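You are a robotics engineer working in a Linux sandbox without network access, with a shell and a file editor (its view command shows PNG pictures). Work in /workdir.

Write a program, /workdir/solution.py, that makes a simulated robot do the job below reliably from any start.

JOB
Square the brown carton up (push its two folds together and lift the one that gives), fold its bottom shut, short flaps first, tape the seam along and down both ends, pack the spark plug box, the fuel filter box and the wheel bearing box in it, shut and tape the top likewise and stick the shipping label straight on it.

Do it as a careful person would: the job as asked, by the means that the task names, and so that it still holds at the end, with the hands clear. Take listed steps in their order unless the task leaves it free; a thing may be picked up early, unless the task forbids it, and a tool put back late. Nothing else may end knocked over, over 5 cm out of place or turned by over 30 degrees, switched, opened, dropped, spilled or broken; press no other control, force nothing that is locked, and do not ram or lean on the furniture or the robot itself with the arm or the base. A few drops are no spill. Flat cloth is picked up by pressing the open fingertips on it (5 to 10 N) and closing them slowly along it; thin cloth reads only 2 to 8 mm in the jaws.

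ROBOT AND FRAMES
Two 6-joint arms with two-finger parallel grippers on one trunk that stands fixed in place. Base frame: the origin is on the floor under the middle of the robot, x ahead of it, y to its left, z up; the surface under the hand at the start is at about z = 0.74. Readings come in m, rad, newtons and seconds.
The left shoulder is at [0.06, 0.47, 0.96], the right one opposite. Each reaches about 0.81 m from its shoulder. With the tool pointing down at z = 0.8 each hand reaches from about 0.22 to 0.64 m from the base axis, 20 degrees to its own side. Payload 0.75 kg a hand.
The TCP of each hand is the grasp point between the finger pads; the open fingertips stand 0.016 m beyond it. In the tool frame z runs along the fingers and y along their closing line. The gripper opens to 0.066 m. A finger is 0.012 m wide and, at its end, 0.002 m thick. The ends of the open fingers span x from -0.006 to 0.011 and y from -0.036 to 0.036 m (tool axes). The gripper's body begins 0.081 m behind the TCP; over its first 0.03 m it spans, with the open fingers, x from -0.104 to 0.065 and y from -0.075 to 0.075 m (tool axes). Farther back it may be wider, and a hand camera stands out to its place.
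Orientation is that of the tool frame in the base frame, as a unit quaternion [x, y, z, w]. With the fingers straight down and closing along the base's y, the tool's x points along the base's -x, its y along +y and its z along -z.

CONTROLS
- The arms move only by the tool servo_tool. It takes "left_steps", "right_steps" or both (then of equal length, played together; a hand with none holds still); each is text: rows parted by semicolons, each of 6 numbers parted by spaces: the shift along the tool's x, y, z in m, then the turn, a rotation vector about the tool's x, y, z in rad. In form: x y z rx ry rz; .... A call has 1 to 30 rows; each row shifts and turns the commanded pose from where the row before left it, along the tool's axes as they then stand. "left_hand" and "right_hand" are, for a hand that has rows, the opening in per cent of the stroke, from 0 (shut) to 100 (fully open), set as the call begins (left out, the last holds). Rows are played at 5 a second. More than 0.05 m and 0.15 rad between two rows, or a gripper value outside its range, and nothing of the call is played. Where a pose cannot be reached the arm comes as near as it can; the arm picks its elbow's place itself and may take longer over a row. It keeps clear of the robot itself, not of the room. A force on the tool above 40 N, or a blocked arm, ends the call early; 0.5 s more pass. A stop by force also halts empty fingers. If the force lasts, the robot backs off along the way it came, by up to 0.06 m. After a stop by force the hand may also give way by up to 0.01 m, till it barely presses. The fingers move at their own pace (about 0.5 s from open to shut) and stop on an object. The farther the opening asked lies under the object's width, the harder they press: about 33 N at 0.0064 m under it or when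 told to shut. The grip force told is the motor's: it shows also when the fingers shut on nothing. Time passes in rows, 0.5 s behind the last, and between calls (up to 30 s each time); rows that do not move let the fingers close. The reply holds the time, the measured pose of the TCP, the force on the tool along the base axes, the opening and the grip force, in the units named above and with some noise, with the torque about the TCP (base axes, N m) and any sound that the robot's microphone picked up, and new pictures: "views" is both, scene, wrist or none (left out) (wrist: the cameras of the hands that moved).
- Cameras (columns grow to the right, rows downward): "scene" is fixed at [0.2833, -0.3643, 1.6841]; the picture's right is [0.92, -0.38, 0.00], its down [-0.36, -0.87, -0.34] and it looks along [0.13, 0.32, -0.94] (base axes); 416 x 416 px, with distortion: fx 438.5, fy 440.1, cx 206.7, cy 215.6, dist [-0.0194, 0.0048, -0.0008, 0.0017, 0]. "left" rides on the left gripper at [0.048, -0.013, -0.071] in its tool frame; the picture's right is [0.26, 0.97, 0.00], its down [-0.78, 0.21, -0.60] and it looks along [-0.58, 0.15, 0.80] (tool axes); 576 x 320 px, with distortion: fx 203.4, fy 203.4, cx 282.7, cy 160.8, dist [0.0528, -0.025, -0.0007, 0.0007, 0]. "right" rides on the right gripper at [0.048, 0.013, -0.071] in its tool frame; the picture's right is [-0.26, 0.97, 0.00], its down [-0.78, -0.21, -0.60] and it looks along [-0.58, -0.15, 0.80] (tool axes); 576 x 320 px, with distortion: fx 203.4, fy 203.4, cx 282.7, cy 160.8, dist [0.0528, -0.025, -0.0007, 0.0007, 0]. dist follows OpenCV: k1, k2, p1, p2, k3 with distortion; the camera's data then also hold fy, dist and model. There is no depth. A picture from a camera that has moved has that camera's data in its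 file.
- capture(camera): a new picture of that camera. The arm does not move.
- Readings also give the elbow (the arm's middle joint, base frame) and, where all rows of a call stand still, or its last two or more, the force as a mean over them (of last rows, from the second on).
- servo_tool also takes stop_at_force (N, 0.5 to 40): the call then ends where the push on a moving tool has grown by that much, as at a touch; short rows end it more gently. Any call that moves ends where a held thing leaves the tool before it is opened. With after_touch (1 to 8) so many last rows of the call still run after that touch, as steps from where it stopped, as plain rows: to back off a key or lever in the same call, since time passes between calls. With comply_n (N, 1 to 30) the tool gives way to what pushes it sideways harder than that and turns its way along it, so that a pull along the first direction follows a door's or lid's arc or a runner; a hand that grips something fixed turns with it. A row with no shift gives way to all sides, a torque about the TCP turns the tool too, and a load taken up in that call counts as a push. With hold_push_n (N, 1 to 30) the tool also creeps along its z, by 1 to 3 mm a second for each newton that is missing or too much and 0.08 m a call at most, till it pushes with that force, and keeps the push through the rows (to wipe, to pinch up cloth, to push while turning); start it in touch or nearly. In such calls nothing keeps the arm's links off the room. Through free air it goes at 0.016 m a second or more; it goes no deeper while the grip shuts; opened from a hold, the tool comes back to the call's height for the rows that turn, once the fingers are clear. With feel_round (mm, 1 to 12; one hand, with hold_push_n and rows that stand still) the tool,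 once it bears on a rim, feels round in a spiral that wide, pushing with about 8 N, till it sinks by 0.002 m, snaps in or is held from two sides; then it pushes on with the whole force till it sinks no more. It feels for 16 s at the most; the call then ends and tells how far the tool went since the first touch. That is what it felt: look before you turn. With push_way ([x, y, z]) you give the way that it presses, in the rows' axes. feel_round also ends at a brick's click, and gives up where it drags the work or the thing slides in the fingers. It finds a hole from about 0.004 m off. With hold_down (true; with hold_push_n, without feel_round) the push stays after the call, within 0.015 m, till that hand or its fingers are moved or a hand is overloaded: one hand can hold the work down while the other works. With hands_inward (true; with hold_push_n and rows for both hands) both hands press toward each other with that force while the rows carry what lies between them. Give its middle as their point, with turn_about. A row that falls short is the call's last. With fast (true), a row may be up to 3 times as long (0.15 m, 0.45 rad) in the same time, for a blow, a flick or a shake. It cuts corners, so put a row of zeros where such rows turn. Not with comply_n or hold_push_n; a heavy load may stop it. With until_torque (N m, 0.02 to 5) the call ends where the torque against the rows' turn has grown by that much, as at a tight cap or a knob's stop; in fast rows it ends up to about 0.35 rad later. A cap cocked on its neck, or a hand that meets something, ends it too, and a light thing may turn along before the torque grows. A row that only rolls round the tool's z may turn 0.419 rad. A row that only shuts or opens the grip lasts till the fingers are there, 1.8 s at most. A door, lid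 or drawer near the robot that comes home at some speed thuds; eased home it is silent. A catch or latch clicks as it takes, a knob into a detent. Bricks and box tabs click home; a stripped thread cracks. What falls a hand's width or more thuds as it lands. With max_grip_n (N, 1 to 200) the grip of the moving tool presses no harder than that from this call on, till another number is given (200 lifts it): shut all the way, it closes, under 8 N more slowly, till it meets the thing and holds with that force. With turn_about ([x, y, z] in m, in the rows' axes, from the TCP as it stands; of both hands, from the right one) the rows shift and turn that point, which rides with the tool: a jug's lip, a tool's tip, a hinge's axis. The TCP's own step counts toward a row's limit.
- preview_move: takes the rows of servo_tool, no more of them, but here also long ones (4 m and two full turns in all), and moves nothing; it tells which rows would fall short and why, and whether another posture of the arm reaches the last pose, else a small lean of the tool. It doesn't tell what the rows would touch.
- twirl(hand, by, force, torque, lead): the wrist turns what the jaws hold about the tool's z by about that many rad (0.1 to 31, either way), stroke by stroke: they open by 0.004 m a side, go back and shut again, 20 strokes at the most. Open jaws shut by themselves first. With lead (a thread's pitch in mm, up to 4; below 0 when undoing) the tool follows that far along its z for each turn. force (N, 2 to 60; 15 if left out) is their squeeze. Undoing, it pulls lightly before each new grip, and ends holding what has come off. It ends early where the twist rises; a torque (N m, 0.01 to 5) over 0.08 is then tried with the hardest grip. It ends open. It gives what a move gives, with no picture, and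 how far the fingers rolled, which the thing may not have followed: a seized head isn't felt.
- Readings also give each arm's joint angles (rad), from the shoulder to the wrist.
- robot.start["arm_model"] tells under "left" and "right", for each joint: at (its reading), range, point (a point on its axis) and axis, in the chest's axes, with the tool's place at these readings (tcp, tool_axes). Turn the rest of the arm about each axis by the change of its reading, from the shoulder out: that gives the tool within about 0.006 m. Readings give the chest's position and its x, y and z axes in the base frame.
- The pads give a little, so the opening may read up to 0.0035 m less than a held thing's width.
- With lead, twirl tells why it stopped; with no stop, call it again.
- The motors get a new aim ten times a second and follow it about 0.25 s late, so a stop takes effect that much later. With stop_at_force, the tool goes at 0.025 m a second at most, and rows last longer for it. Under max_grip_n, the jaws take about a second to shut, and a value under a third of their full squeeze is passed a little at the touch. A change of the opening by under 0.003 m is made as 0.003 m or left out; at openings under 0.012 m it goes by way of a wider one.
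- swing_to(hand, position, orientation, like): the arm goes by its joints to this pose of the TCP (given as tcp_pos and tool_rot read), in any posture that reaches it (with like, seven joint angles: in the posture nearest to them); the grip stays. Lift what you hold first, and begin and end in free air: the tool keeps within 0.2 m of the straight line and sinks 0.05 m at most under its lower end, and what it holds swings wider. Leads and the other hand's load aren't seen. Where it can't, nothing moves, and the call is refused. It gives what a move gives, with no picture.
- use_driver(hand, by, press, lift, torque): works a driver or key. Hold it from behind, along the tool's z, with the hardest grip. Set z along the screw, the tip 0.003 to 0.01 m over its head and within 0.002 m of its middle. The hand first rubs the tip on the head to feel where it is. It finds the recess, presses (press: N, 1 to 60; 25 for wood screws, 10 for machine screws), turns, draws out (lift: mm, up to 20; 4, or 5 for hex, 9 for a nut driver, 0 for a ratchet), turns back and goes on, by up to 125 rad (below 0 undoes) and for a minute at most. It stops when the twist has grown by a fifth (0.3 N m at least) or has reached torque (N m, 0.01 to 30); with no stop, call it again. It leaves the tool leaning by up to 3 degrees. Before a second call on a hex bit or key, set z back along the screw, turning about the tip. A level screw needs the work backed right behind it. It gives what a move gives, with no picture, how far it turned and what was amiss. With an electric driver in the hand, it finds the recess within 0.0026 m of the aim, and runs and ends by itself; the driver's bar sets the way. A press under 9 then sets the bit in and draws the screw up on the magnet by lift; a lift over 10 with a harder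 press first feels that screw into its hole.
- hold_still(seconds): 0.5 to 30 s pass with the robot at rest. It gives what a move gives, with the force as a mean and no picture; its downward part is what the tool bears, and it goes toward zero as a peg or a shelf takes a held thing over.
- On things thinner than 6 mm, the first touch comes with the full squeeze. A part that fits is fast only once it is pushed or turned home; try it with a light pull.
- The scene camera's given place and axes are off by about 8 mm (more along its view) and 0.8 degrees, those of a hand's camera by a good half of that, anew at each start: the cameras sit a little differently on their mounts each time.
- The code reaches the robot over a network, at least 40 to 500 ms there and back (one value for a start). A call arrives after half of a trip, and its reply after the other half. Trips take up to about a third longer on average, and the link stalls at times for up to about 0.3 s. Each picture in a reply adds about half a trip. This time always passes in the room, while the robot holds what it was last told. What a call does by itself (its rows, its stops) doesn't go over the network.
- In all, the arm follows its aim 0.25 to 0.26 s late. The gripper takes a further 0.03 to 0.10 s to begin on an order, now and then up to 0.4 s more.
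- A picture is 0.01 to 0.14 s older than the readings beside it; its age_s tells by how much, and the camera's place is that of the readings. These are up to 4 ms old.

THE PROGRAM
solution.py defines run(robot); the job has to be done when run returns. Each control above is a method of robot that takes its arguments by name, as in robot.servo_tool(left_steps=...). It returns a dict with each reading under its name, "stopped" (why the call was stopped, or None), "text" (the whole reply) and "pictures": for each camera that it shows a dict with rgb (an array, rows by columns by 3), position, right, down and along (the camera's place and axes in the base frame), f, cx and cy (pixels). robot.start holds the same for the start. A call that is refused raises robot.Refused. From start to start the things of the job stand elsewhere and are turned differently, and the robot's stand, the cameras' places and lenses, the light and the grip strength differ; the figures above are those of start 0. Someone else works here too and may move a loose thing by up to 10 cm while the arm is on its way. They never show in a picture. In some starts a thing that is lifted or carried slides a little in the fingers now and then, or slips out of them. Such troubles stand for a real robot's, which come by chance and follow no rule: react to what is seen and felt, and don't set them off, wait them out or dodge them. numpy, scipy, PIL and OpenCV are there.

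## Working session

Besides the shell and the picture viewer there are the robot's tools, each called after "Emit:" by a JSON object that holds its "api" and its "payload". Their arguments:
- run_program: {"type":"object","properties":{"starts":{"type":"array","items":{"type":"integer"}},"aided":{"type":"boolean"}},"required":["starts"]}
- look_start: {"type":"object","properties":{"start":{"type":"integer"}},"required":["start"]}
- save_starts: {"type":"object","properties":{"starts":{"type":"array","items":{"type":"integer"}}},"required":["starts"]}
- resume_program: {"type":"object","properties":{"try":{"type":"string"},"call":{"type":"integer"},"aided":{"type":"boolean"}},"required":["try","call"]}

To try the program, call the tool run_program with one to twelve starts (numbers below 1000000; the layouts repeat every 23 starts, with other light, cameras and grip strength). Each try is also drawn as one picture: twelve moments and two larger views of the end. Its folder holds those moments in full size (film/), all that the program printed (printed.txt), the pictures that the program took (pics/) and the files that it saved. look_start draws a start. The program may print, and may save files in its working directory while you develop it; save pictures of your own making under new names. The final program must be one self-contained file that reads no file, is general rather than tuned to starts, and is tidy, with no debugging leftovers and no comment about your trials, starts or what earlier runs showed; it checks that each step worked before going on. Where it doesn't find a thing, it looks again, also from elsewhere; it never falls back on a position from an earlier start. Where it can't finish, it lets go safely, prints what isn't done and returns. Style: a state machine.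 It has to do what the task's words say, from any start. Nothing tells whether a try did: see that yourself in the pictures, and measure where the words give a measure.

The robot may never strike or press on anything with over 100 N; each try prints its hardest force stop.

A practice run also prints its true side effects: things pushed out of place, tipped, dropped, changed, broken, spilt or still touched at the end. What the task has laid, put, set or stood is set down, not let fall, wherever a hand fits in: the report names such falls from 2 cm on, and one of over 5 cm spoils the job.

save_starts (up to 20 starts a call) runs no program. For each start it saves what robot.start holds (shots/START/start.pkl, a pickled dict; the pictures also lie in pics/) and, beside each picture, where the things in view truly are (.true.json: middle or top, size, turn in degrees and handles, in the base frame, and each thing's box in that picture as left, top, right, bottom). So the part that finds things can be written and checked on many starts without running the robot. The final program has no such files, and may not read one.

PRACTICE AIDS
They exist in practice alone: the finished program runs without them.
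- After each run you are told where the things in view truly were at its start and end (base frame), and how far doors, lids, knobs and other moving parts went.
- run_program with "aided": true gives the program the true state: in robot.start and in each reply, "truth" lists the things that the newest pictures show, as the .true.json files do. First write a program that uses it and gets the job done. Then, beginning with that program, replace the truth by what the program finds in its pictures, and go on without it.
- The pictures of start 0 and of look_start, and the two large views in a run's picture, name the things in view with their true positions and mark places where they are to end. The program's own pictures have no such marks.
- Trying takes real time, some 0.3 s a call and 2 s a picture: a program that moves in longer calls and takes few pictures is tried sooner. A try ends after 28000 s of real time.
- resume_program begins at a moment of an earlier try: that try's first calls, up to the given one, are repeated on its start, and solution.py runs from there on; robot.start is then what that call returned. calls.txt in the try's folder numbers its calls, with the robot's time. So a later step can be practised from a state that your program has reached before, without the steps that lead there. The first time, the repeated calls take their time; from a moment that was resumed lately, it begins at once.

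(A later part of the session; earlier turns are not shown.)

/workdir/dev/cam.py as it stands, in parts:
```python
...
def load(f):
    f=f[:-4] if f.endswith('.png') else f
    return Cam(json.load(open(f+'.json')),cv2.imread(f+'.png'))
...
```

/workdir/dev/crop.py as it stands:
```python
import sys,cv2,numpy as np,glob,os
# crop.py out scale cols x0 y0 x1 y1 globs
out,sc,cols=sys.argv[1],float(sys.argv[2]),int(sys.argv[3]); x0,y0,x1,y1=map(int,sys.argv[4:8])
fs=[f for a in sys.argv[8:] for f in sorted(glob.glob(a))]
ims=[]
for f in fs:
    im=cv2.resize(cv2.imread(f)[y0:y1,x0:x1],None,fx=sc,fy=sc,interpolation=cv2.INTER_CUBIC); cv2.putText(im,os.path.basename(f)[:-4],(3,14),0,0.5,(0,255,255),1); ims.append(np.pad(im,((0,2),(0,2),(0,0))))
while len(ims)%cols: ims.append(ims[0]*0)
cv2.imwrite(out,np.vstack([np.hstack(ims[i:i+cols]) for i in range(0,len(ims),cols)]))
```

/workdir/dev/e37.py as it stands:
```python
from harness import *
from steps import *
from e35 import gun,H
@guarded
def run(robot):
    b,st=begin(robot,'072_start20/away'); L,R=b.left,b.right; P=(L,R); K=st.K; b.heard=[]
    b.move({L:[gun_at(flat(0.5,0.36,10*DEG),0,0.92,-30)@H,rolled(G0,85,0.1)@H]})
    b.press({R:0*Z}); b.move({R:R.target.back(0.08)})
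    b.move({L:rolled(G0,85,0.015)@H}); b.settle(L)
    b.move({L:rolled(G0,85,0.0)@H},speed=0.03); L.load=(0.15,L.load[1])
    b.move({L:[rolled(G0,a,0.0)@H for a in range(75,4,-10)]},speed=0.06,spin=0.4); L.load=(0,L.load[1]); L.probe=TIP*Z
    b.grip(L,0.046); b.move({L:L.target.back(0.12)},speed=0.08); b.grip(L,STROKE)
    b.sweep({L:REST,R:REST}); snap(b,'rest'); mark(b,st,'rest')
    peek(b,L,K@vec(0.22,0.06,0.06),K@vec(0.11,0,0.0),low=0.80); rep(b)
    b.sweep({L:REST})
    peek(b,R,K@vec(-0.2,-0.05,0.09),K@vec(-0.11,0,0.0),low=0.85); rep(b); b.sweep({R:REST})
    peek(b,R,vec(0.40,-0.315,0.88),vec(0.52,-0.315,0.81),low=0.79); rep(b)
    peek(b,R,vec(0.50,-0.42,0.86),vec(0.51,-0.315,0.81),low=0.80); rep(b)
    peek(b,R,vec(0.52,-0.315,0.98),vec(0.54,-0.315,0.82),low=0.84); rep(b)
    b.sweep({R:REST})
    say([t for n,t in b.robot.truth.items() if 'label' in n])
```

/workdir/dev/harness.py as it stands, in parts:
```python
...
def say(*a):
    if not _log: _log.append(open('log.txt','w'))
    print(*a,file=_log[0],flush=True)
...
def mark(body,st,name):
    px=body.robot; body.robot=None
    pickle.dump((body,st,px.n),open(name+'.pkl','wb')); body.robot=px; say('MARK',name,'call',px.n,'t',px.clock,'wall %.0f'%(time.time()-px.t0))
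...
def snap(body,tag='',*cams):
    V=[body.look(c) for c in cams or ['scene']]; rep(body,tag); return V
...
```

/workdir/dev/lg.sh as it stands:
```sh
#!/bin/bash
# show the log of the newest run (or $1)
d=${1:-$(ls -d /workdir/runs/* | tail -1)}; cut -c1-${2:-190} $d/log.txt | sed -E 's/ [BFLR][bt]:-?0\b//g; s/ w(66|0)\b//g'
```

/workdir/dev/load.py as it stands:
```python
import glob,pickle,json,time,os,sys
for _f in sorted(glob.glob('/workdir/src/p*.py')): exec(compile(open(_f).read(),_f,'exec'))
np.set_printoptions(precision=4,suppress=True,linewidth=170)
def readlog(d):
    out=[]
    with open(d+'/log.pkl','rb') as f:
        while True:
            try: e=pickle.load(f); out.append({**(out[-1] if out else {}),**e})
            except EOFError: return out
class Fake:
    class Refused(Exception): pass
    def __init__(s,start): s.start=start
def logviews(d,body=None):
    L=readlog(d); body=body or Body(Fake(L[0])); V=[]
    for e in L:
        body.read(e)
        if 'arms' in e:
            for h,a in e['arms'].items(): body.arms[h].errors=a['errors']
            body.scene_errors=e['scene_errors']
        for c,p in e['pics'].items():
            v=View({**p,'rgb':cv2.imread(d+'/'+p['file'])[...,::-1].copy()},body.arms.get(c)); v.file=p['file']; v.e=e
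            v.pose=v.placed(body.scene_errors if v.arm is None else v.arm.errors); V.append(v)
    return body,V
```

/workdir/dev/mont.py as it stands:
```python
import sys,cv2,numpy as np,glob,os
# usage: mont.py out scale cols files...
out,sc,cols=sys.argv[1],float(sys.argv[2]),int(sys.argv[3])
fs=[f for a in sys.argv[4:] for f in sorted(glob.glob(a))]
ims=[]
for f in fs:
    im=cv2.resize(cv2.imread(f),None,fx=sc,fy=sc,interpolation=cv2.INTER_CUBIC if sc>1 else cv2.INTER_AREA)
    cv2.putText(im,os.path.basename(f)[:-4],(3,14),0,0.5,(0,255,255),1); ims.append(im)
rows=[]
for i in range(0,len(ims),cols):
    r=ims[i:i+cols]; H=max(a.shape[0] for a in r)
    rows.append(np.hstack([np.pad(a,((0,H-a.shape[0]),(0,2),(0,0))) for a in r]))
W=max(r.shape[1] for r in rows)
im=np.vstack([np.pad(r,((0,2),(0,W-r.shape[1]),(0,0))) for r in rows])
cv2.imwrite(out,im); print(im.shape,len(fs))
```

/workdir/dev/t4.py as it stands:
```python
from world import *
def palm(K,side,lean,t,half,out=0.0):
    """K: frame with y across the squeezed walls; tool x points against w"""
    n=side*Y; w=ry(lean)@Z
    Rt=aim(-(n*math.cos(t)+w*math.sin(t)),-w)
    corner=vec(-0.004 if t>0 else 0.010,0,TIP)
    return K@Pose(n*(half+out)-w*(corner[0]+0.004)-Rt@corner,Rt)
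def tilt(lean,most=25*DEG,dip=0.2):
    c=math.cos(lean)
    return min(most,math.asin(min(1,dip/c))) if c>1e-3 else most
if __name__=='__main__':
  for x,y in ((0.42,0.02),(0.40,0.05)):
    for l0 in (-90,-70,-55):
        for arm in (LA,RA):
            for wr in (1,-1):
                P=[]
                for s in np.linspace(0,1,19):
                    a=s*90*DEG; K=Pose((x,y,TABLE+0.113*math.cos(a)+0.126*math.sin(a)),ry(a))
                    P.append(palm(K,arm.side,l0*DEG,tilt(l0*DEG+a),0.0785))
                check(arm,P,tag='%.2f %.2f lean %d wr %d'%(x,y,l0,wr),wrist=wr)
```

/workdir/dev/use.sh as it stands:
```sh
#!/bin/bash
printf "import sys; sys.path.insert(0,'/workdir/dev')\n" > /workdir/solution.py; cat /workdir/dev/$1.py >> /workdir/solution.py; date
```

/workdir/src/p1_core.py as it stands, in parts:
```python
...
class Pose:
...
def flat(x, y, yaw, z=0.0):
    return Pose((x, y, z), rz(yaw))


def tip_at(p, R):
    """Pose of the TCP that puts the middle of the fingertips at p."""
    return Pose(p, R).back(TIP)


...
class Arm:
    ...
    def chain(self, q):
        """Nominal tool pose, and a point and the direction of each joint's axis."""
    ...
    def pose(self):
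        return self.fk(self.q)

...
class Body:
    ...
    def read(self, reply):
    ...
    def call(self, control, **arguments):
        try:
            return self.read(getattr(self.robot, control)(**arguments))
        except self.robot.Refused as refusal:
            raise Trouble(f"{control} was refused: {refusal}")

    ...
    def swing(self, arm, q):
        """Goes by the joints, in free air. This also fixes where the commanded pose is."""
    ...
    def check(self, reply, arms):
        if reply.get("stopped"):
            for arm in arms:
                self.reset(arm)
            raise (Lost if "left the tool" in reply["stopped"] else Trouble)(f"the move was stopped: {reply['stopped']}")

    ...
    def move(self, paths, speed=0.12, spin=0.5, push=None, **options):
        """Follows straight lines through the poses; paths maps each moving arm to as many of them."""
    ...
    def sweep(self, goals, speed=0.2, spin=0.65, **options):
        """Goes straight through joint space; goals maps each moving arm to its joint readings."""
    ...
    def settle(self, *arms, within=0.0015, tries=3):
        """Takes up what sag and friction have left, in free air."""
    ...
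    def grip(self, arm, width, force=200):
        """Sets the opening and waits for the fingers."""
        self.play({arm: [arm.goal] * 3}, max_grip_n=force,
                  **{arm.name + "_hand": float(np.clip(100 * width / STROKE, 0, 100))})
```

View /workdir/v/a.png

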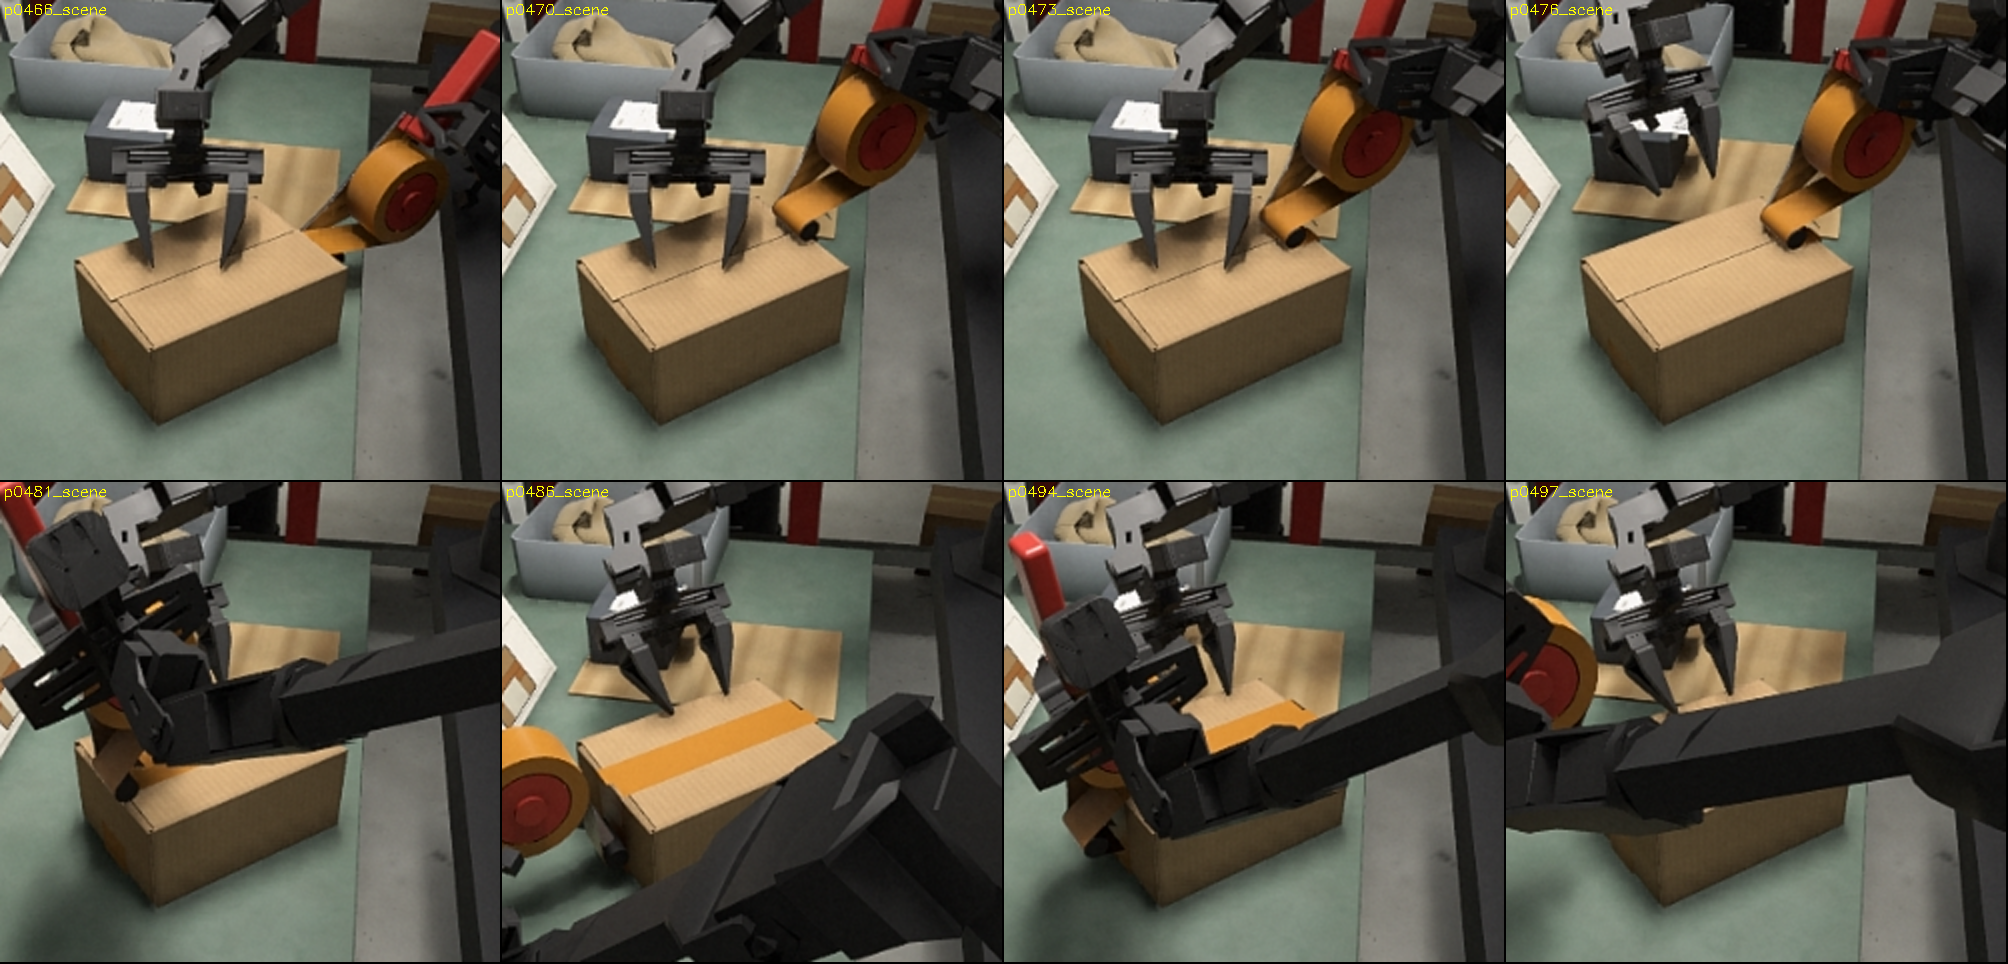

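```bash
cd /workdir; cat > dev/dry.py <<'EOF'
"""python3 dev/dry.py eN : kinematic dry run (joints follow their goals, pictures are blank)"""
import sys,os,importlib,re; sys.path.insert(0,'/workdir/dev')
import harness
from harness import *
name=sys.argv[1]; src=open('/workdir/dev/%s.py'%name).read(); ck=re.search(r"begin\(robot,'([^']*)'",src).group(1)
b,st,n=pickle.load(open('/workdir/runs/'+ck+'.pkl','rb')); Lg=readlog('/workdir/runs/'+ck.split('/')[0]); last=[e for e in Lg if e['n']<=n][-1]
T={}
for e in Lg:
    if e['n']<=n: T.update({t['name']:t for t in e.get('truth') or []})
PIC={}
for d in ('007_start20',):
    for e in readlog('/workdir/runs/'+d):
        for c,p in e['pics'].items(): PIC[c]=(p,e)
class Dry:
    class Refused(Exception): pass
    def __init__(s): s.start={k:v for k,v in last.items() if k not in('pics','arms')}; s.start['text']=''; s.start['truth']=list(T.values()); s.t=0
    def __getattr__(s,name):
        def f(**kw):
            r=dict(s.start); body=BODY[0]
            for h,a in body.arms.items():
                r[h+'_joint angles']=np.insert(a.goal,2,0).tolist()
                if h+'_hand' in kw: s.start[h+'_grip_width']=r[h+'_grip_width']=kw[h+'_hand']*STROKE/100
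            s.t+=0.8+0.2*max([kw[k].count(';')+1 for k in kw if k.endswith('_steps')] or [0]); r['clock']=s.t
            if name=='capture':
                c=kw['camera']; p,e=PIC[c]; p=dict(p,rgb=np.zeros((8,8,3),np.uint8))
                if c!='scene':
                    a=body.arms[c]; M=a.chain(a.goal)[0]@a.chain(np.delete(e[c+'_joint angles'],2))[0].inv()
                    p['position']=M@p['position']
                    for k in ('right','down','along'): p[k]=M.R@p[k]
                r['pictures']={c:p}
            return r
        return f
BODY=[]; _b=harness.begin
def begin(robot,ck=None):
    b,st=_b(robot,ck); BODY.append(b); return b,st
harness.begin=begin
os.makedirs('/tmp/dry',exist_ok=True); os.chdir('/tmp/dry')
importlib.import_module(name).run(Dry())
t=open('log.txt').read().splitlines(); print('\n'.join(x[:150] for x in t if not re.match(r'\d+ |     roller',x)))
EOF
sed -i 's/b.move({R:R.target.back(0.08)})/b.move({R:R.target.shifted(0.05*Z-0.03*Y-0.02*X)})/' dev/e37.py; python3 dev/dry.py e37; dev/use.sh e37
```

```text
MARK rest call 509 t 31.4 wall 0
no peek [ 0.3106 -0.1562  0.8823]
[{'name': 'shipping label', 'centre': [0.56, -0.315, 0.821], 'size': [0.076, 0.114, 0.0], 'yaw': -90.0, 'tilt': 0, 'foot_top_z': [0.82, 0.822]}, {'nam
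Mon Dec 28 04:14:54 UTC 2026
```

```bash
cd /workdir; sed -i 's/peek(b,R,K@vec(-0.2,-0.05,0.09),K@vec(-0.11,0,0.0),low=0.85)/peek(b,R,K@vec(-0.21,-0.06,0.13),K@vec(-0.11,0,0.0),low=0.85)/' dev/e37.py; python3 dev/dry.py e37; dev/use.sh e37
```

```text
MARK rest call 509 t 31.4 wall 0
[{'name': 'shipping label', 'centre': [0.56, -0.315, 0.821], 'size': [0.076, 0.114, 0.0], 'yaw': -90.0, 'tilt': 0, 'foot_top_z': [0.82, 0.822]}, {'nam
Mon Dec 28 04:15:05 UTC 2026
```

Emit:
{"api": "resume_program", "payload": {"try": "072_start20", "call": 497, "aided": true}}

```text
start 20: the program ran to its end; ended at 905 s after 30 calls; force stops 0; side effects: ws tub was pushed out of place; picture: runs/074_start20/film.png
truly, at the start (base frame, m): brown carton middle [0.465, 0.105, 0.742], turned -90.0 degrees; spark plug box middle [0.355, -0.325, 0.759], turned -90.0 degrees; brown carton inside top [0.42, 0.105, 0.818], turned -90.0 degrees; fuel filter box middle [0.43, -0.35, 0.763], turned -90.0 degrees; wheel bearing box middle [0.435, -0.24, 0.758], turned -90.0 degrees; shipping label middle [0.56, -0.315, 0.821], turned -90.0 degrees; spares board middle [0.48, -0.295, 0.743], turned -90.0 degrees; label feeder middle [0.586, -0.315, 0.783], turned -90.0 degrees; brown carton left bottom flap middle [0.38, 0.14, 0.748], turned to 0.0 degrees (shut 90.0, open 0.0); brown carton front bottom flap middle [0.376, 0.105, 0.742], turned to 0.0 degrees (shut 90.0, open 0.0); brown carton left wall middle [0.465, 0.14, 0.748], turned to 2.0 degrees (shut 90.0, open 0.0); brown carton back bottom flap middle [0.376, -0.045, 0.751], turned to 0.0 degrees (shut 90.0, open 0.0); brown carton back wall middle [0.465, -0.045, 0.751], turned to 178.0 degrees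 (shut 90.0, open 0.0); brown carton right bottom flap middle [0.38, -0.08, 0.744], turned to -0.0 degrees (shut 90.0, open 0.0); brown carton left top flap middle [0.55, 0.14, 0.748], turned to 0.0 degrees (shut 90.0, open 0.0); brown carton front top flap middle [0.554, 0.105, 0.742], turned to 0.0 degrees (shut 90.0, open 0.0)
truly, at the end (base frame, m): brown carton middle [0.372, 0.07, 0.792], turned 42.0 degrees; shipping label middle [0.585, -0.298, 0.821], turned -84.0 degrees; red tape gun middle [0.479, 0.339, 0.775], turned 0.0 degrees; tape gun board middle [0.48, 0.34, 0.743], turned -90.0 degrees; spares board middle [0.488, -0.286, 0.743], turned -89.0 degrees
truly, parts that move: brown carton left bottom flap turns from 90 (shut) to 0 (open) degrees: 0 at the start, 0 to 0 on the way, 0 at the end; brown carton front bottom flap turns from 90 (shut) to 0 (open) degrees: 0 at the start, 0 to 0 on the way, 0 at the end; brown carton left wall turns from 90 (shut) to 0 (open) degrees: 2 at the start, 2 to 87.8 on the way, 87.8 at the end; brown carton back bottom flap turns from 90 (shut) to 0 (open) degrees: 0 at the start, 0 to 0 on the way, 0 at the end; brown carton back wall turns from 90 (shut) to 0 (open) degrees: 178 at the start, 92.2 to 178 on the way, 92.2 at the end; brown carton right bottom flap turns from 90 (shut) to 0 (open) degrees: -0 at the start, -0 to -0 on the way, -0 at the end; brown carton left top flap turns from 90 (shut) to 0 (open) degrees: 0 at the start, 0 to 90 on the way, 90 at the end; brown carton front top flap turns from 90 (shut) to 0 (open) degrees: 0 at the start, 0 to 90.3 on the way, 90.2 at the end
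```

```bash
cd /workdir; dev/lg.sh "" 1220 | sed 's/Bw:92//; s/[LR][wt]:[0-9]*//g'; d=$(ls -d runs/* | tail -1); rm v/a.png; python3 dev/mont.py v/a.png 1.6 2 "$d/p05*t.png"
```

```text
509 rest l e[2, 2, 0] F[8, 1, 4] r e[1, 0, 0] F[6, -1, 5] |  C[0.372, 0.07, 0.792] y42 t90
MARK rest call 509 t 864.2 wall 37
512  l e[-1, 0, 0] F[-18, 8, 2] r e[0, -1, -2] F[6, -2, 3] |  Bt:90  Ft:90    C[0.372, 0.07, 0.792] y42 t90
516  l e[-1, 1, -2] F[6, 1, 4] r e[1, 1, 0] F[-4, -6, 2] |  Bt:90  Ft:90     C[0.372, 0.07, 0.792] y42 t90
520  l e[-2, 2, -2] F[4, 0, 2] r e[2, 0, 0] F[-4, -4, 4] |  Bt:90  Ft:90   C[0.372, 0.07, 0.792] y42 t90
523  l e[-2, 1, -3] F[2, 0, 1] r e[1, -11, 4] F[-21, -6, 10] |  Bt:90  Ft:90     C[0.372, 0.07, 0.792] y42 t90
526  l e[-2, 2, -3] F[3, 0, 0] r e[1, 0, -6] F[-12, -6, -3] |  Bt:90  Ft:90    C[0.372, 0.07, 0.792] y42 t90
[{'name': 'shipping label', 'centre': [0.585, -0.298, 0.821], 'size': [0.076, 0.114, 0.0], 'yaw': -84.0, 'tilt': 0, 'foot_top_z': [0.82, 0.822]}, {'name': 'label feeder', 'centre': [0.611, -0.295, 0.783], 'size': [0.12, 0.118, 0.075], 'yaw': -84.0, 'tilt': 0, 'foot_top_z': [0.746, 0.821]}]
(1542, 1848, 3) 5
```

View /workdir/v/a.png

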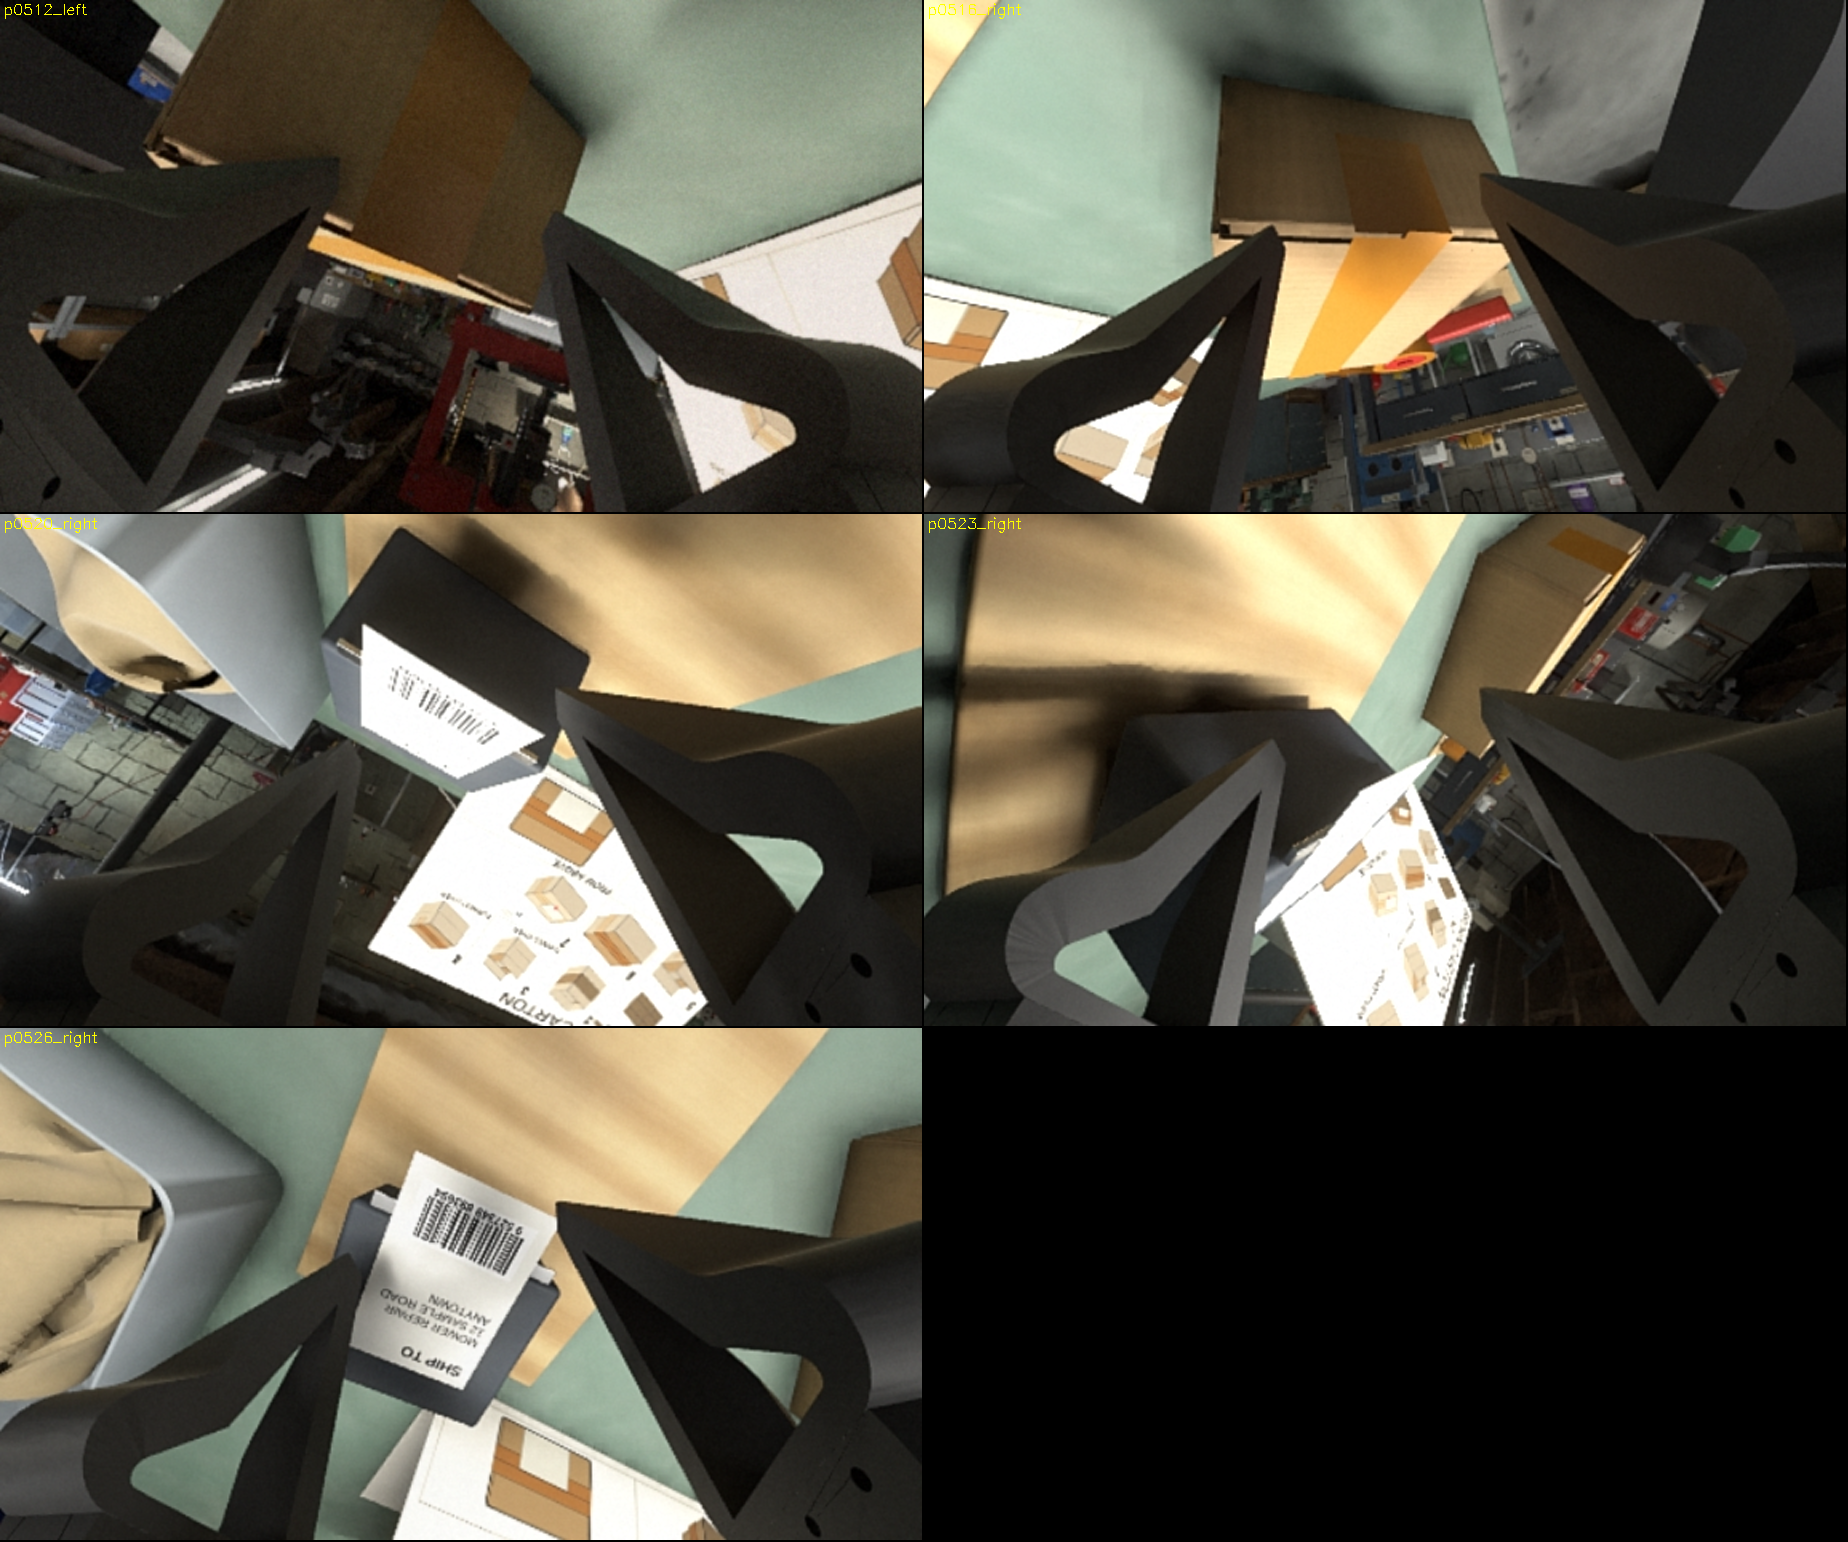

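```bash
cd /workdir/dev; cat > t31.py <<'EOF'
from harness import *
b,V=logviews('/workdir/runs/074_start20',pickle.load(open('/workdir/runs/074_start20/rest.pkl','rb'))[0])
ims=[]
for v in V:
    if v.file in('p0520_right.png','p0526_right.png','p0512_left.png'):
        ims.append(v)
a=cv2.resize(ims[1].rgb[140:300,270:460],None,fx=5,fy=5,interpolation=cv2.INTER_CUBIC); c=cv2.resize(ims[2].rgb[220:320,240:430],None,fx=5,fy=5,interpolation=cv2.INTER_CUBIC)
cv2.imwrite('/workdir/v/a.png',np.vstack([a,c])[...,::-1])
EOF
python3 t31.py; ls ../runs/*/p*_left.png | wc -l; ls ../v
```

```text
150
a.png
b.png
c.png
free.png
st_20_p0000_scene.png
st_20_p0003_scene.png
st_20_p0006_left.png
st_20_p0007_right.png
st_20_p0010_left.png
st_20_p0011_right.png
st_20_p0014_left.png
st_20_p0015_right.png
st_20_p0030_left.png
st_20_p0031_right.png
st_20_p0038_left.png
st_20_p0039_right.png
st_21_p0000_scene.png
st_21_p0003_scene.png
st_21_p0006_left.png
st_21_p0007_right.png
st_21_p0010_left.png
st_21_p0011_right.png
st_21_p0014_left.png
st_21_p0015_right.png
st_21_p0030_left.png
st_21_p0031_right.png
st_21_p0038_left.png
st_21_p0039_right.png
st_21_p0043_right.png
st_21_p0051_scene.png
st_21_p0054_scene.png
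st_21_p0057_scene.png
```

View /workdir/v/a.png

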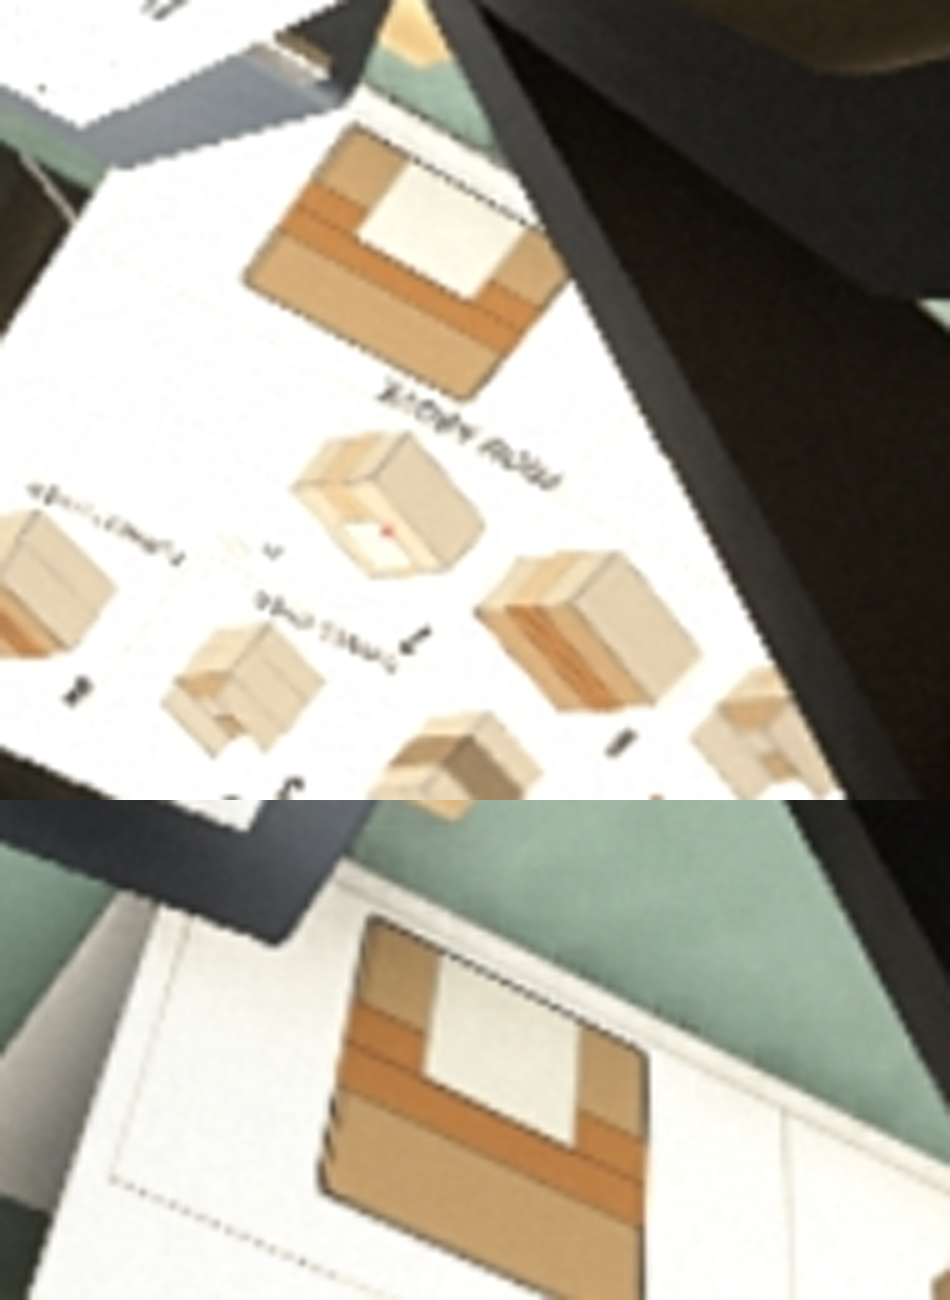

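```bash
cd /workdir; python3 - <<'EOF'
import json,glob
for f in ('shots/20/pics/000_scene.true.json','shots/0/pics/000_scene.true.json'):
    t=json.load(open(f)); print([k for k in t]); print([x['name'] for x in t['things']])
    for k in t:
        if k!='things': print(k,t[k])
print(open('start0/pics/000_scene.json').read()[:1500])
EOF
grep -il goal -r runs/074_start20 shots/0 start0 2>/dev/null | head
```

```text
['time_s', 'things']
['brown carton', 'spark plug box', 'brown carton inside', 'fuel filter box', 'wheel bearing box', 'shipping label', 'spares board', 'label feeder', 'brown carton left bottom flap', 'brown carton front bottom flap', 'brown carton left wall', 'brown carton back bottom flap', 'brown carton back wall', 'brown carton right bottom flap', 'brown carton left top flap', 'brown carton front top flap']
time_s 0.0
['time_s', 'things']
['spark plug box', 'brown carton inside', 'fuel filter box', 'wheel bearing box', 'shipping label', 'brown carton left bottom flap', 'brown carton front bottom flap', 'spares board', 'label feeder', 'brown carton left wall', 'brown carton back bottom flap', 'brown carton back wall', 'brown carton left top flap', 'brown carton front top flap', 'brown carton back top flap', 'red tape gun']
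time_s 0.0
{"position": [0.2833, -0.3643, 1.6841], "right": [0.9238, -0.383, 0.0], "down": [-0.3596, -0.8675, -0.3438], "along": [0.1317, 0.3176, -0.9391], "f": 438.5, "cx": 206.7, "cy": 215.6, "fy": 440.1, "dist": [-0.0194, 0.0048, -0.0008, 0.0017, 0], "model": "radial", "age_s": 0.122}
runs/074_start20/rest.pkl
runs/074_start20/log.pkl
```

View /workdir/runs/074_start20/film.png

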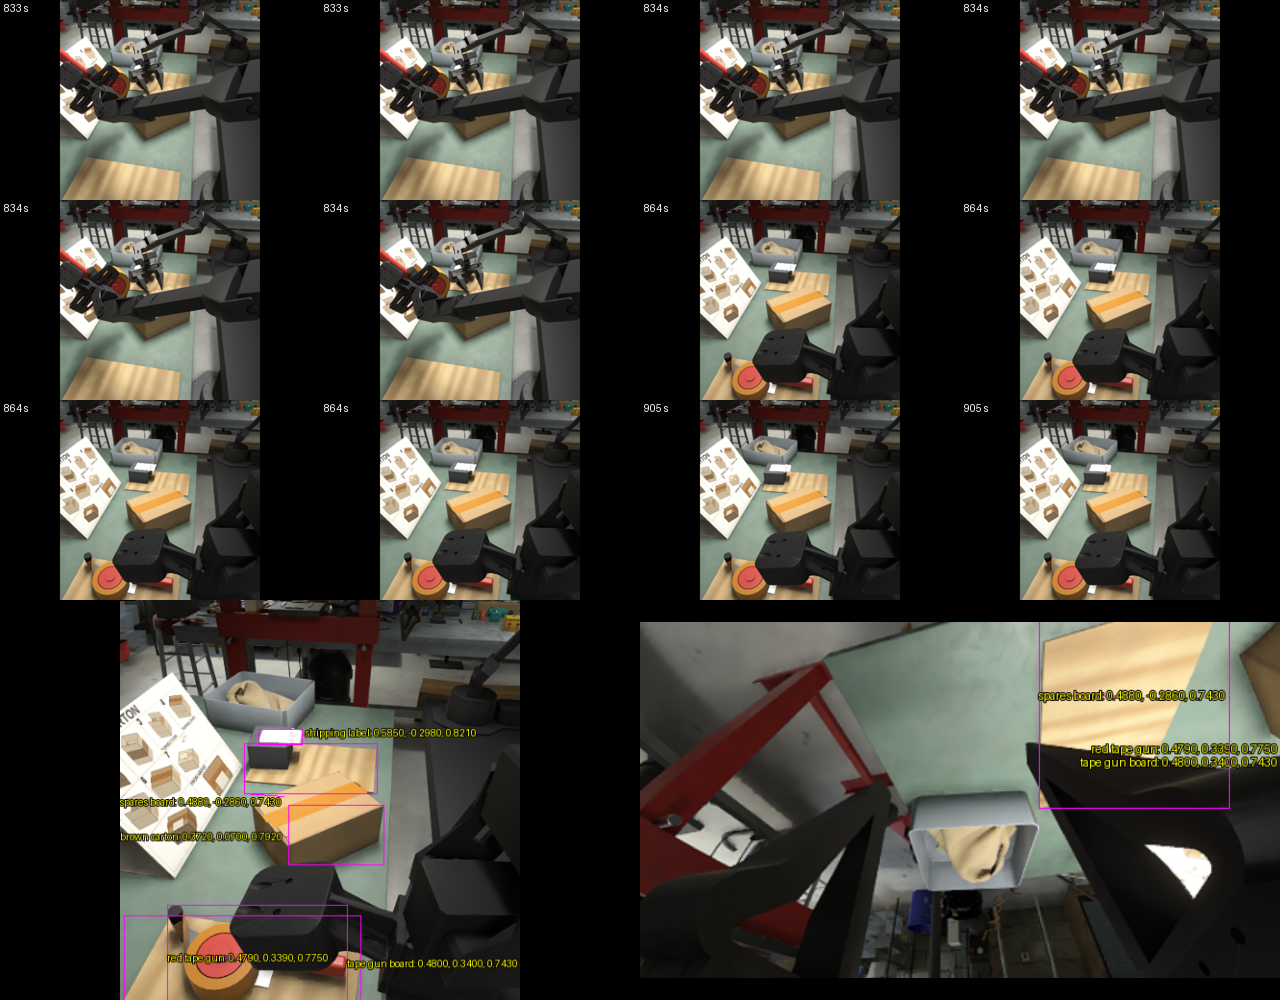

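```bash
cd /workdir; cat >> dev/steps.py <<'EOF'
def nip(F,x,z,tilt,cam=1,y=0.0):
    """F: label frame (x toward its free end); fingertips meet at (x,y,z)"""
    return F@tip_at(vec(x,y,z),ry(tilt*DEG)@aim(X,cam*Y))@Pose((-0.004,0,0))
EOF
cat > dev/e38.py <<'EOF'
from harness import *
from steps import *
def lab(b,K=Pose()):
    t=b.robot.fresh.get('shipping label'); say('     label',t and ((K.inv()@vec(*t['centre'])).round(4),(b.right.pose.inv()@vec(*t['centre'])).round(4),t['size'],t['yaw'],t['tilt'],t['foot_top_z']))
@guarded
def run(robot):
    b,st=begin(robot,'074_start20/rest'); L,R=b.left,b.right; P=(L,R); K=st.K; b.heard=[]
    F=flat(0.56,-0.315,0,0.821); c=1; T=22
    b.swing(R,REST)
    b.sweep({R:R.ik(nip(F,-0.09,0.08,T,c))},right_hand=40,max_grip_n=200); b.move({R:nip(F,-0.075,0,T,c)}); b.settle(R)
    b.move({R:nip(F,-0.042,0,T,c)},speed=0.04); b.settle(R,within=0.001); snap(b,'around','scene','right'); lab(b); mark(b,st,'around')
    b.grip(R,0); b.call('hold_still',seconds=0.7); snap(b,'nipped','scene','right'); lab(b)
    for x,z in ((-0.052,0.008),(-0.08,0.025),(-0.13,0.06),(-0.16,0.1)):
        b.move({R:nip(F,x,z,T,c)},speed=0.03); snap(b,str(x),'scene','right'); lab(b)
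    mark(b,st,'held')
EOF
python3 dev/dry.py e38; cd dev; cat > t29.py <<'EOF'
from steps import *
F=flat(0.56,-0.315,0,0.821); K=flat(0.4258,0.0148,42*DEG,0.7923)
for c in (1,-1):
  for wr in (1,-1):
    check(RA,[nip(F,x,z,22,c) for x,z in ((-.09,.08),(-.075,0),(-.042,0),(-.16,.1))],width=.026,wrist=wr,skip=('feeder','red','green','blue'),tag='c%d w%d'%(c,wr))
    check(RA,[nip(K,-.042,z,25,c,-.028) for z in (.06,.1)],width=.026,wrist=wr,skip=('red','green','blue'),tag='   c%d w%d'%(c,wr))
EOF
python3 t29.py
```

```text
     label (array([ 0.56 , -0.315,  0.821]), array([0.004 , 0.0157, 0.0549]), [0.076, 0.114, 0.0], -90.0, 0, [0.82, 0.822])
MARK around call 516 t 15.000000000000002 wall 0
     label (array([ 0.56 , -0.315,  0.821]), array([0.004 , 0.0157, 0.0549]), [0.076, 0.114, 0.0], -90.0, 0, [0.82, 0.822])
     label (array([ 0.56 , -0.315,  0.821]), array([0.004 , 0.0121, 0.0672]), [0.076, 0.114, 0.0], -90.0, 0, [0.82, 0.822])
     label (array([ 0.56 , -0.315,  0.821]), array([0.004 , 0.0068, 0.0995]), [0.076, 0.114, 0.0], -90.0, 0, [0.82, 0.822])
     label (array([ 0.56 , -0.315,  0.821]), array([ 0.004 , -0.0069,  0.159 ]), [0.076, 0.114, 0.0], -90.0, 0, [0.82, 0.822])
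     label (array([ 0.56 , -0.315,  0.821]), array([ 0.004 , -0.0328,  0.2018]), [0.076, 0.114, 0.0], -90.0, 0, [0.82, 0.822])
MARK held call 532 t 34.2 wall 0
c1 w1 right room 27 jump 32 [  30.   -1.  131. -144.   46. -119.] [  47.   31.  151. -118.   57.  -99.] {}
   c1 w1 right room 18 jump 6 [  55.   23.  116. -157.   27. -109.] [  55.   30.  116. -153.   32. -104.] {}
c1 w-1 right room 27 jump 32 [ 30.  -1. 131.  36. -57.  61.] [ 47.  31. 151.  62. -46.  81.] {}
   c1 w-1 right room 20 jump 6 [ 55.  23. 116.  23. -32.  71.] [ 55.  30. 116.  27. -27.  76.] {}
c-1 w1 right room 28 jump 31 [  32.   -0.  130. -142.   46.   60.] [  49.   31.  150. -116.   56.   80.] {}
   c-1 w1 right room 20 jump 6 [  56.   24.  116. -155.   27.   69.] [  56.   30.  116. -150.   32.   75.] {}
c-1 w-1 right room 28 jump 31 [  32.   -0.  130.   38.  -56. -120.] [  49.   31.  150.   64.  -46. -100.] {}
   c-1 w-1 right room 20 jump 6 [  56.   24.  116.   25.  -32. -111.] [  56.   30.  116.   30.  -27. -105.] {}
```

```bash
cd /workdir; sed -i 's/R.ik(nip(F,-0.09,0.08,T,c))/R.ik(nip(F,-0.09,0.08,T,c),-1)/' dev/e38.py; python3 dev/dry.py e38 | tail -1; dev/use.sh e38
```

```text
MARK held call 531 t 29.00000000000001 wall 0
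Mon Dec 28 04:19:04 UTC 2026
```

Emit:
{"api": "resume_program", "payload": {"try": "074_start20", "call": 509, "aided": true}}

```text
start 20: the program ran to its end; ended at 894 s after 28 calls; force stops 0; side effects: pk label is still touched; picture: runs/075_start20/film.png
truly, at the start (base frame, m): brown carton middle [0.465, 0.105, 0.742], turned -90.0 degrees; spark plug box middle [0.355, -0.325, 0.759], turned -90.0 degrees; brown carton inside top [0.42, 0.105, 0.818], turned -90.0 degrees; fuel filter box middle [0.43, -0.35, 0.763], turned -90.0 degrees; wheel bearing box middle [0.435, -0.24, 0.758], turned -90.0 degrees; shipping label middle [0.56, -0.315, 0.821], turned -90.0 degrees; spares board middle [0.48, -0.295, 0.743], turned -90.0 degrees; label feeder middle [0.586, -0.315, 0.783], turned -90.0 degrees; brown carton left bottom flap middle [0.38, 0.14, 0.748], turned to 0.0 degrees (shut 90.0, open 0.0); brown carton front bottom flap middle [0.376, 0.105, 0.742], turned to 0.0 degrees (shut 90.0, open 0.0); brown carton left wall middle [0.465, 0.14, 0.748], turned to 2.0 degrees (shut 90.0, open 0.0); brown carton back bottom flap middle [0.376, -0.045, 0.751], turned to 0.0 degrees (shut 90.0, open 0.0); brown carton back wall middle [0.465, -0.045, 0.751], turned to 178.0 degrees (shut 90.0, open 0.0); brown carton right bottom flap middle [0.38, -0.08, 0.744], turned to -0.0 degrees (shut 90.0, open 0.0); brown carton left top flap middle [0.55, 0.14, 0.748], turned to 0.0 degrees (shut 90.0, open 0.0); brown carton front top flap middle [0.554, 0.105, 0.742], turned to 0.0 degrees (shut 90.0, open 0.0)
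truly, at the end (base frame, m): brown carton middle [0.372, 0.07, 0.792], turned 42.0 degrees; shipping label middle [0.43, -0.318, 0.898], turned -91.0 degrees; spares board middle [0.48, -0.295, 0.743], turned -90.0 degrees; label feeder middle [0.586, -0.315, 0.783], turned -90.0 degrees; brown carton back wall middle [0.479, -0.041, 0.792], turned to 92.2 degrees (shut 90.0, open 0.0); brown carton back top flap middle [0.453, -0.013, 0.843], turned to 90.3 degrees (shut 90.0, open 0.0); brown carton front top flap middle [0.398, 0.041, 0.843], turned to 90.2 degrees (shut 90.0, open 0.0); brown carton right top flap middle [0.482, 0.062, 0.839], turned to 90.0 degrees (shut 90.0, open 0.0); red tape gun middle [0.479, 0.339, 0.775], turned 0.0 degrees; washing tub middle [0.67, -0.565, 0.79], turned 180.0 degrees; beige work shorts middle [0.685, -0.562, 0.777], its own corners (two of the hem, then the upper outer ends) [[0.696, -0.514, 0.745], [0.578, -0.519, 0.745], [0.564, -0.628, 0.747], [0.714, -0.654, 0.747]], the middle of its top edge [0.609, -0.583, 0.745], 18% lying open; tape gun board middle [0.48, 0.34, 0.743], turned -90.0 degrees
truly, parts that move: brown carton left bottom flap turns from 90 (shut) to 0 (open) degrees: 0 at the start, 0 to 0 on the way, 0 at the end; brown carton front bottom flap turns from 90 (shut) to 0 (open) degrees: 0 at the start, 0 to 0 on the way, 0 at the end; brown carton left wall turns from 90 (shut) to 0 (open) degrees: 2 at the start, 2 to 87.8 on the way, 87.8 at the end; brown carton back bottom flap turns from 90 (shut) to 0 (open) degrees: 0 at the start, 0 to 0 on the way, 0 at the end; brown carton back wall turns from 90 (shut) to 0 (open) degrees: 178 at the start, 92.2 to 178 on the way, 92.2 at the end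; brown carton right bottom flap turns from 90 (shut) to 0 (open) degrees: -0 at the start, -0 to -0 on the way, -0 at the end; brown carton left top flap turns from 90 (shut) to 0 (open) degrees: 0 at the start, 0 to 0 on the way, 0 at the end; brown carton front top flap turns from 90 (shut) to 0 (open) degrees: 0 at the start, 0 to 90.3 on the way, 90.2 at the end
```

```bash
cd /workdir; dev/lg.sh "" 220 | sed 's/|.*//; s/array//g'; d=$(ls -d runs/* | tail -1); rm v/a.png; python3 dev/mont.py v/a.png 1 3 "$d/p05*t.png"; python3 dev/crop.py v/b.png 2.5 3 110 60 340 220 "$d/p05[1-9]*_scene.png"
```

```text
521 around l e[-1, 1, -1] F[4, 1, 1] r e[0, 2, 0] F[-4, -4, 4] w27 
     label (([ 0.56 , -0.315,  0.821]), ([0.0017, 0.0157, 0.0547]), [0.076, 0.114, 0.0], -90.0, 0, [0.82, 0.822])
MARK around call 521 t 878.4 wall 10
525 nipped l e[-1, 1, -1] F[5, 0, 0] r e[4, 4, 7] F[-8, -4, 7] 
     label (([ 0.562, -0.315,  0.827]), ([-0.0001,  0.0128,  0.0542]), [0.076, 0.114, 0.0], -91.0, 0, [0.821, 0.834])
528 -0.052 l e[-2, 1, -1] F[4, 0, 0] r e[1, 1, 4] F[9, 4, -8] 
     label (([ 0.549, -0.318,  0.83 ]), ([-0.0005,  0.0117,  0.054 ]), [0.076, 0.114, 0.0], -91.0, 6, [0.821, 0.839])
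531 -0.08 l e[-2, 1, -1] F[4, 1, 1] r e[0, 1, 2] F[6, 2, -8] 
     label (([ 0.518, -0.318,  0.838]), ([-0.0004,  0.0051,  0.0551]), [0.076, 0.114, 0.0], -91.0, 18, [0.821, 0.855])
534 -0.13 l e[-2, 1, -1] F[3, 0, 0] r e[0, 1, 1] F[5, 4, -9] 
     label (([ 0.461, -0.318,  0.858]), ([ 0.0004, -0.0106,  0.0542]), [0.076, 0.114, 0.0], -91.0, 36, [0.827, 0.889])
537 -0.16 l e[-2, 1, -1] F[2, 1, 0] r e[-1, 1, 1] F[5, 5, -6] 
     label (([ 0.431, -0.318,  0.898]), ([ 0.0002, -0.0101,  0.0548]), [0.076, 0.114, 0.0], -91.0, 36, [0.867, 0.929])
MARK held call 537 t 893.3 wall 35
(644, 1734, 3) 6
```

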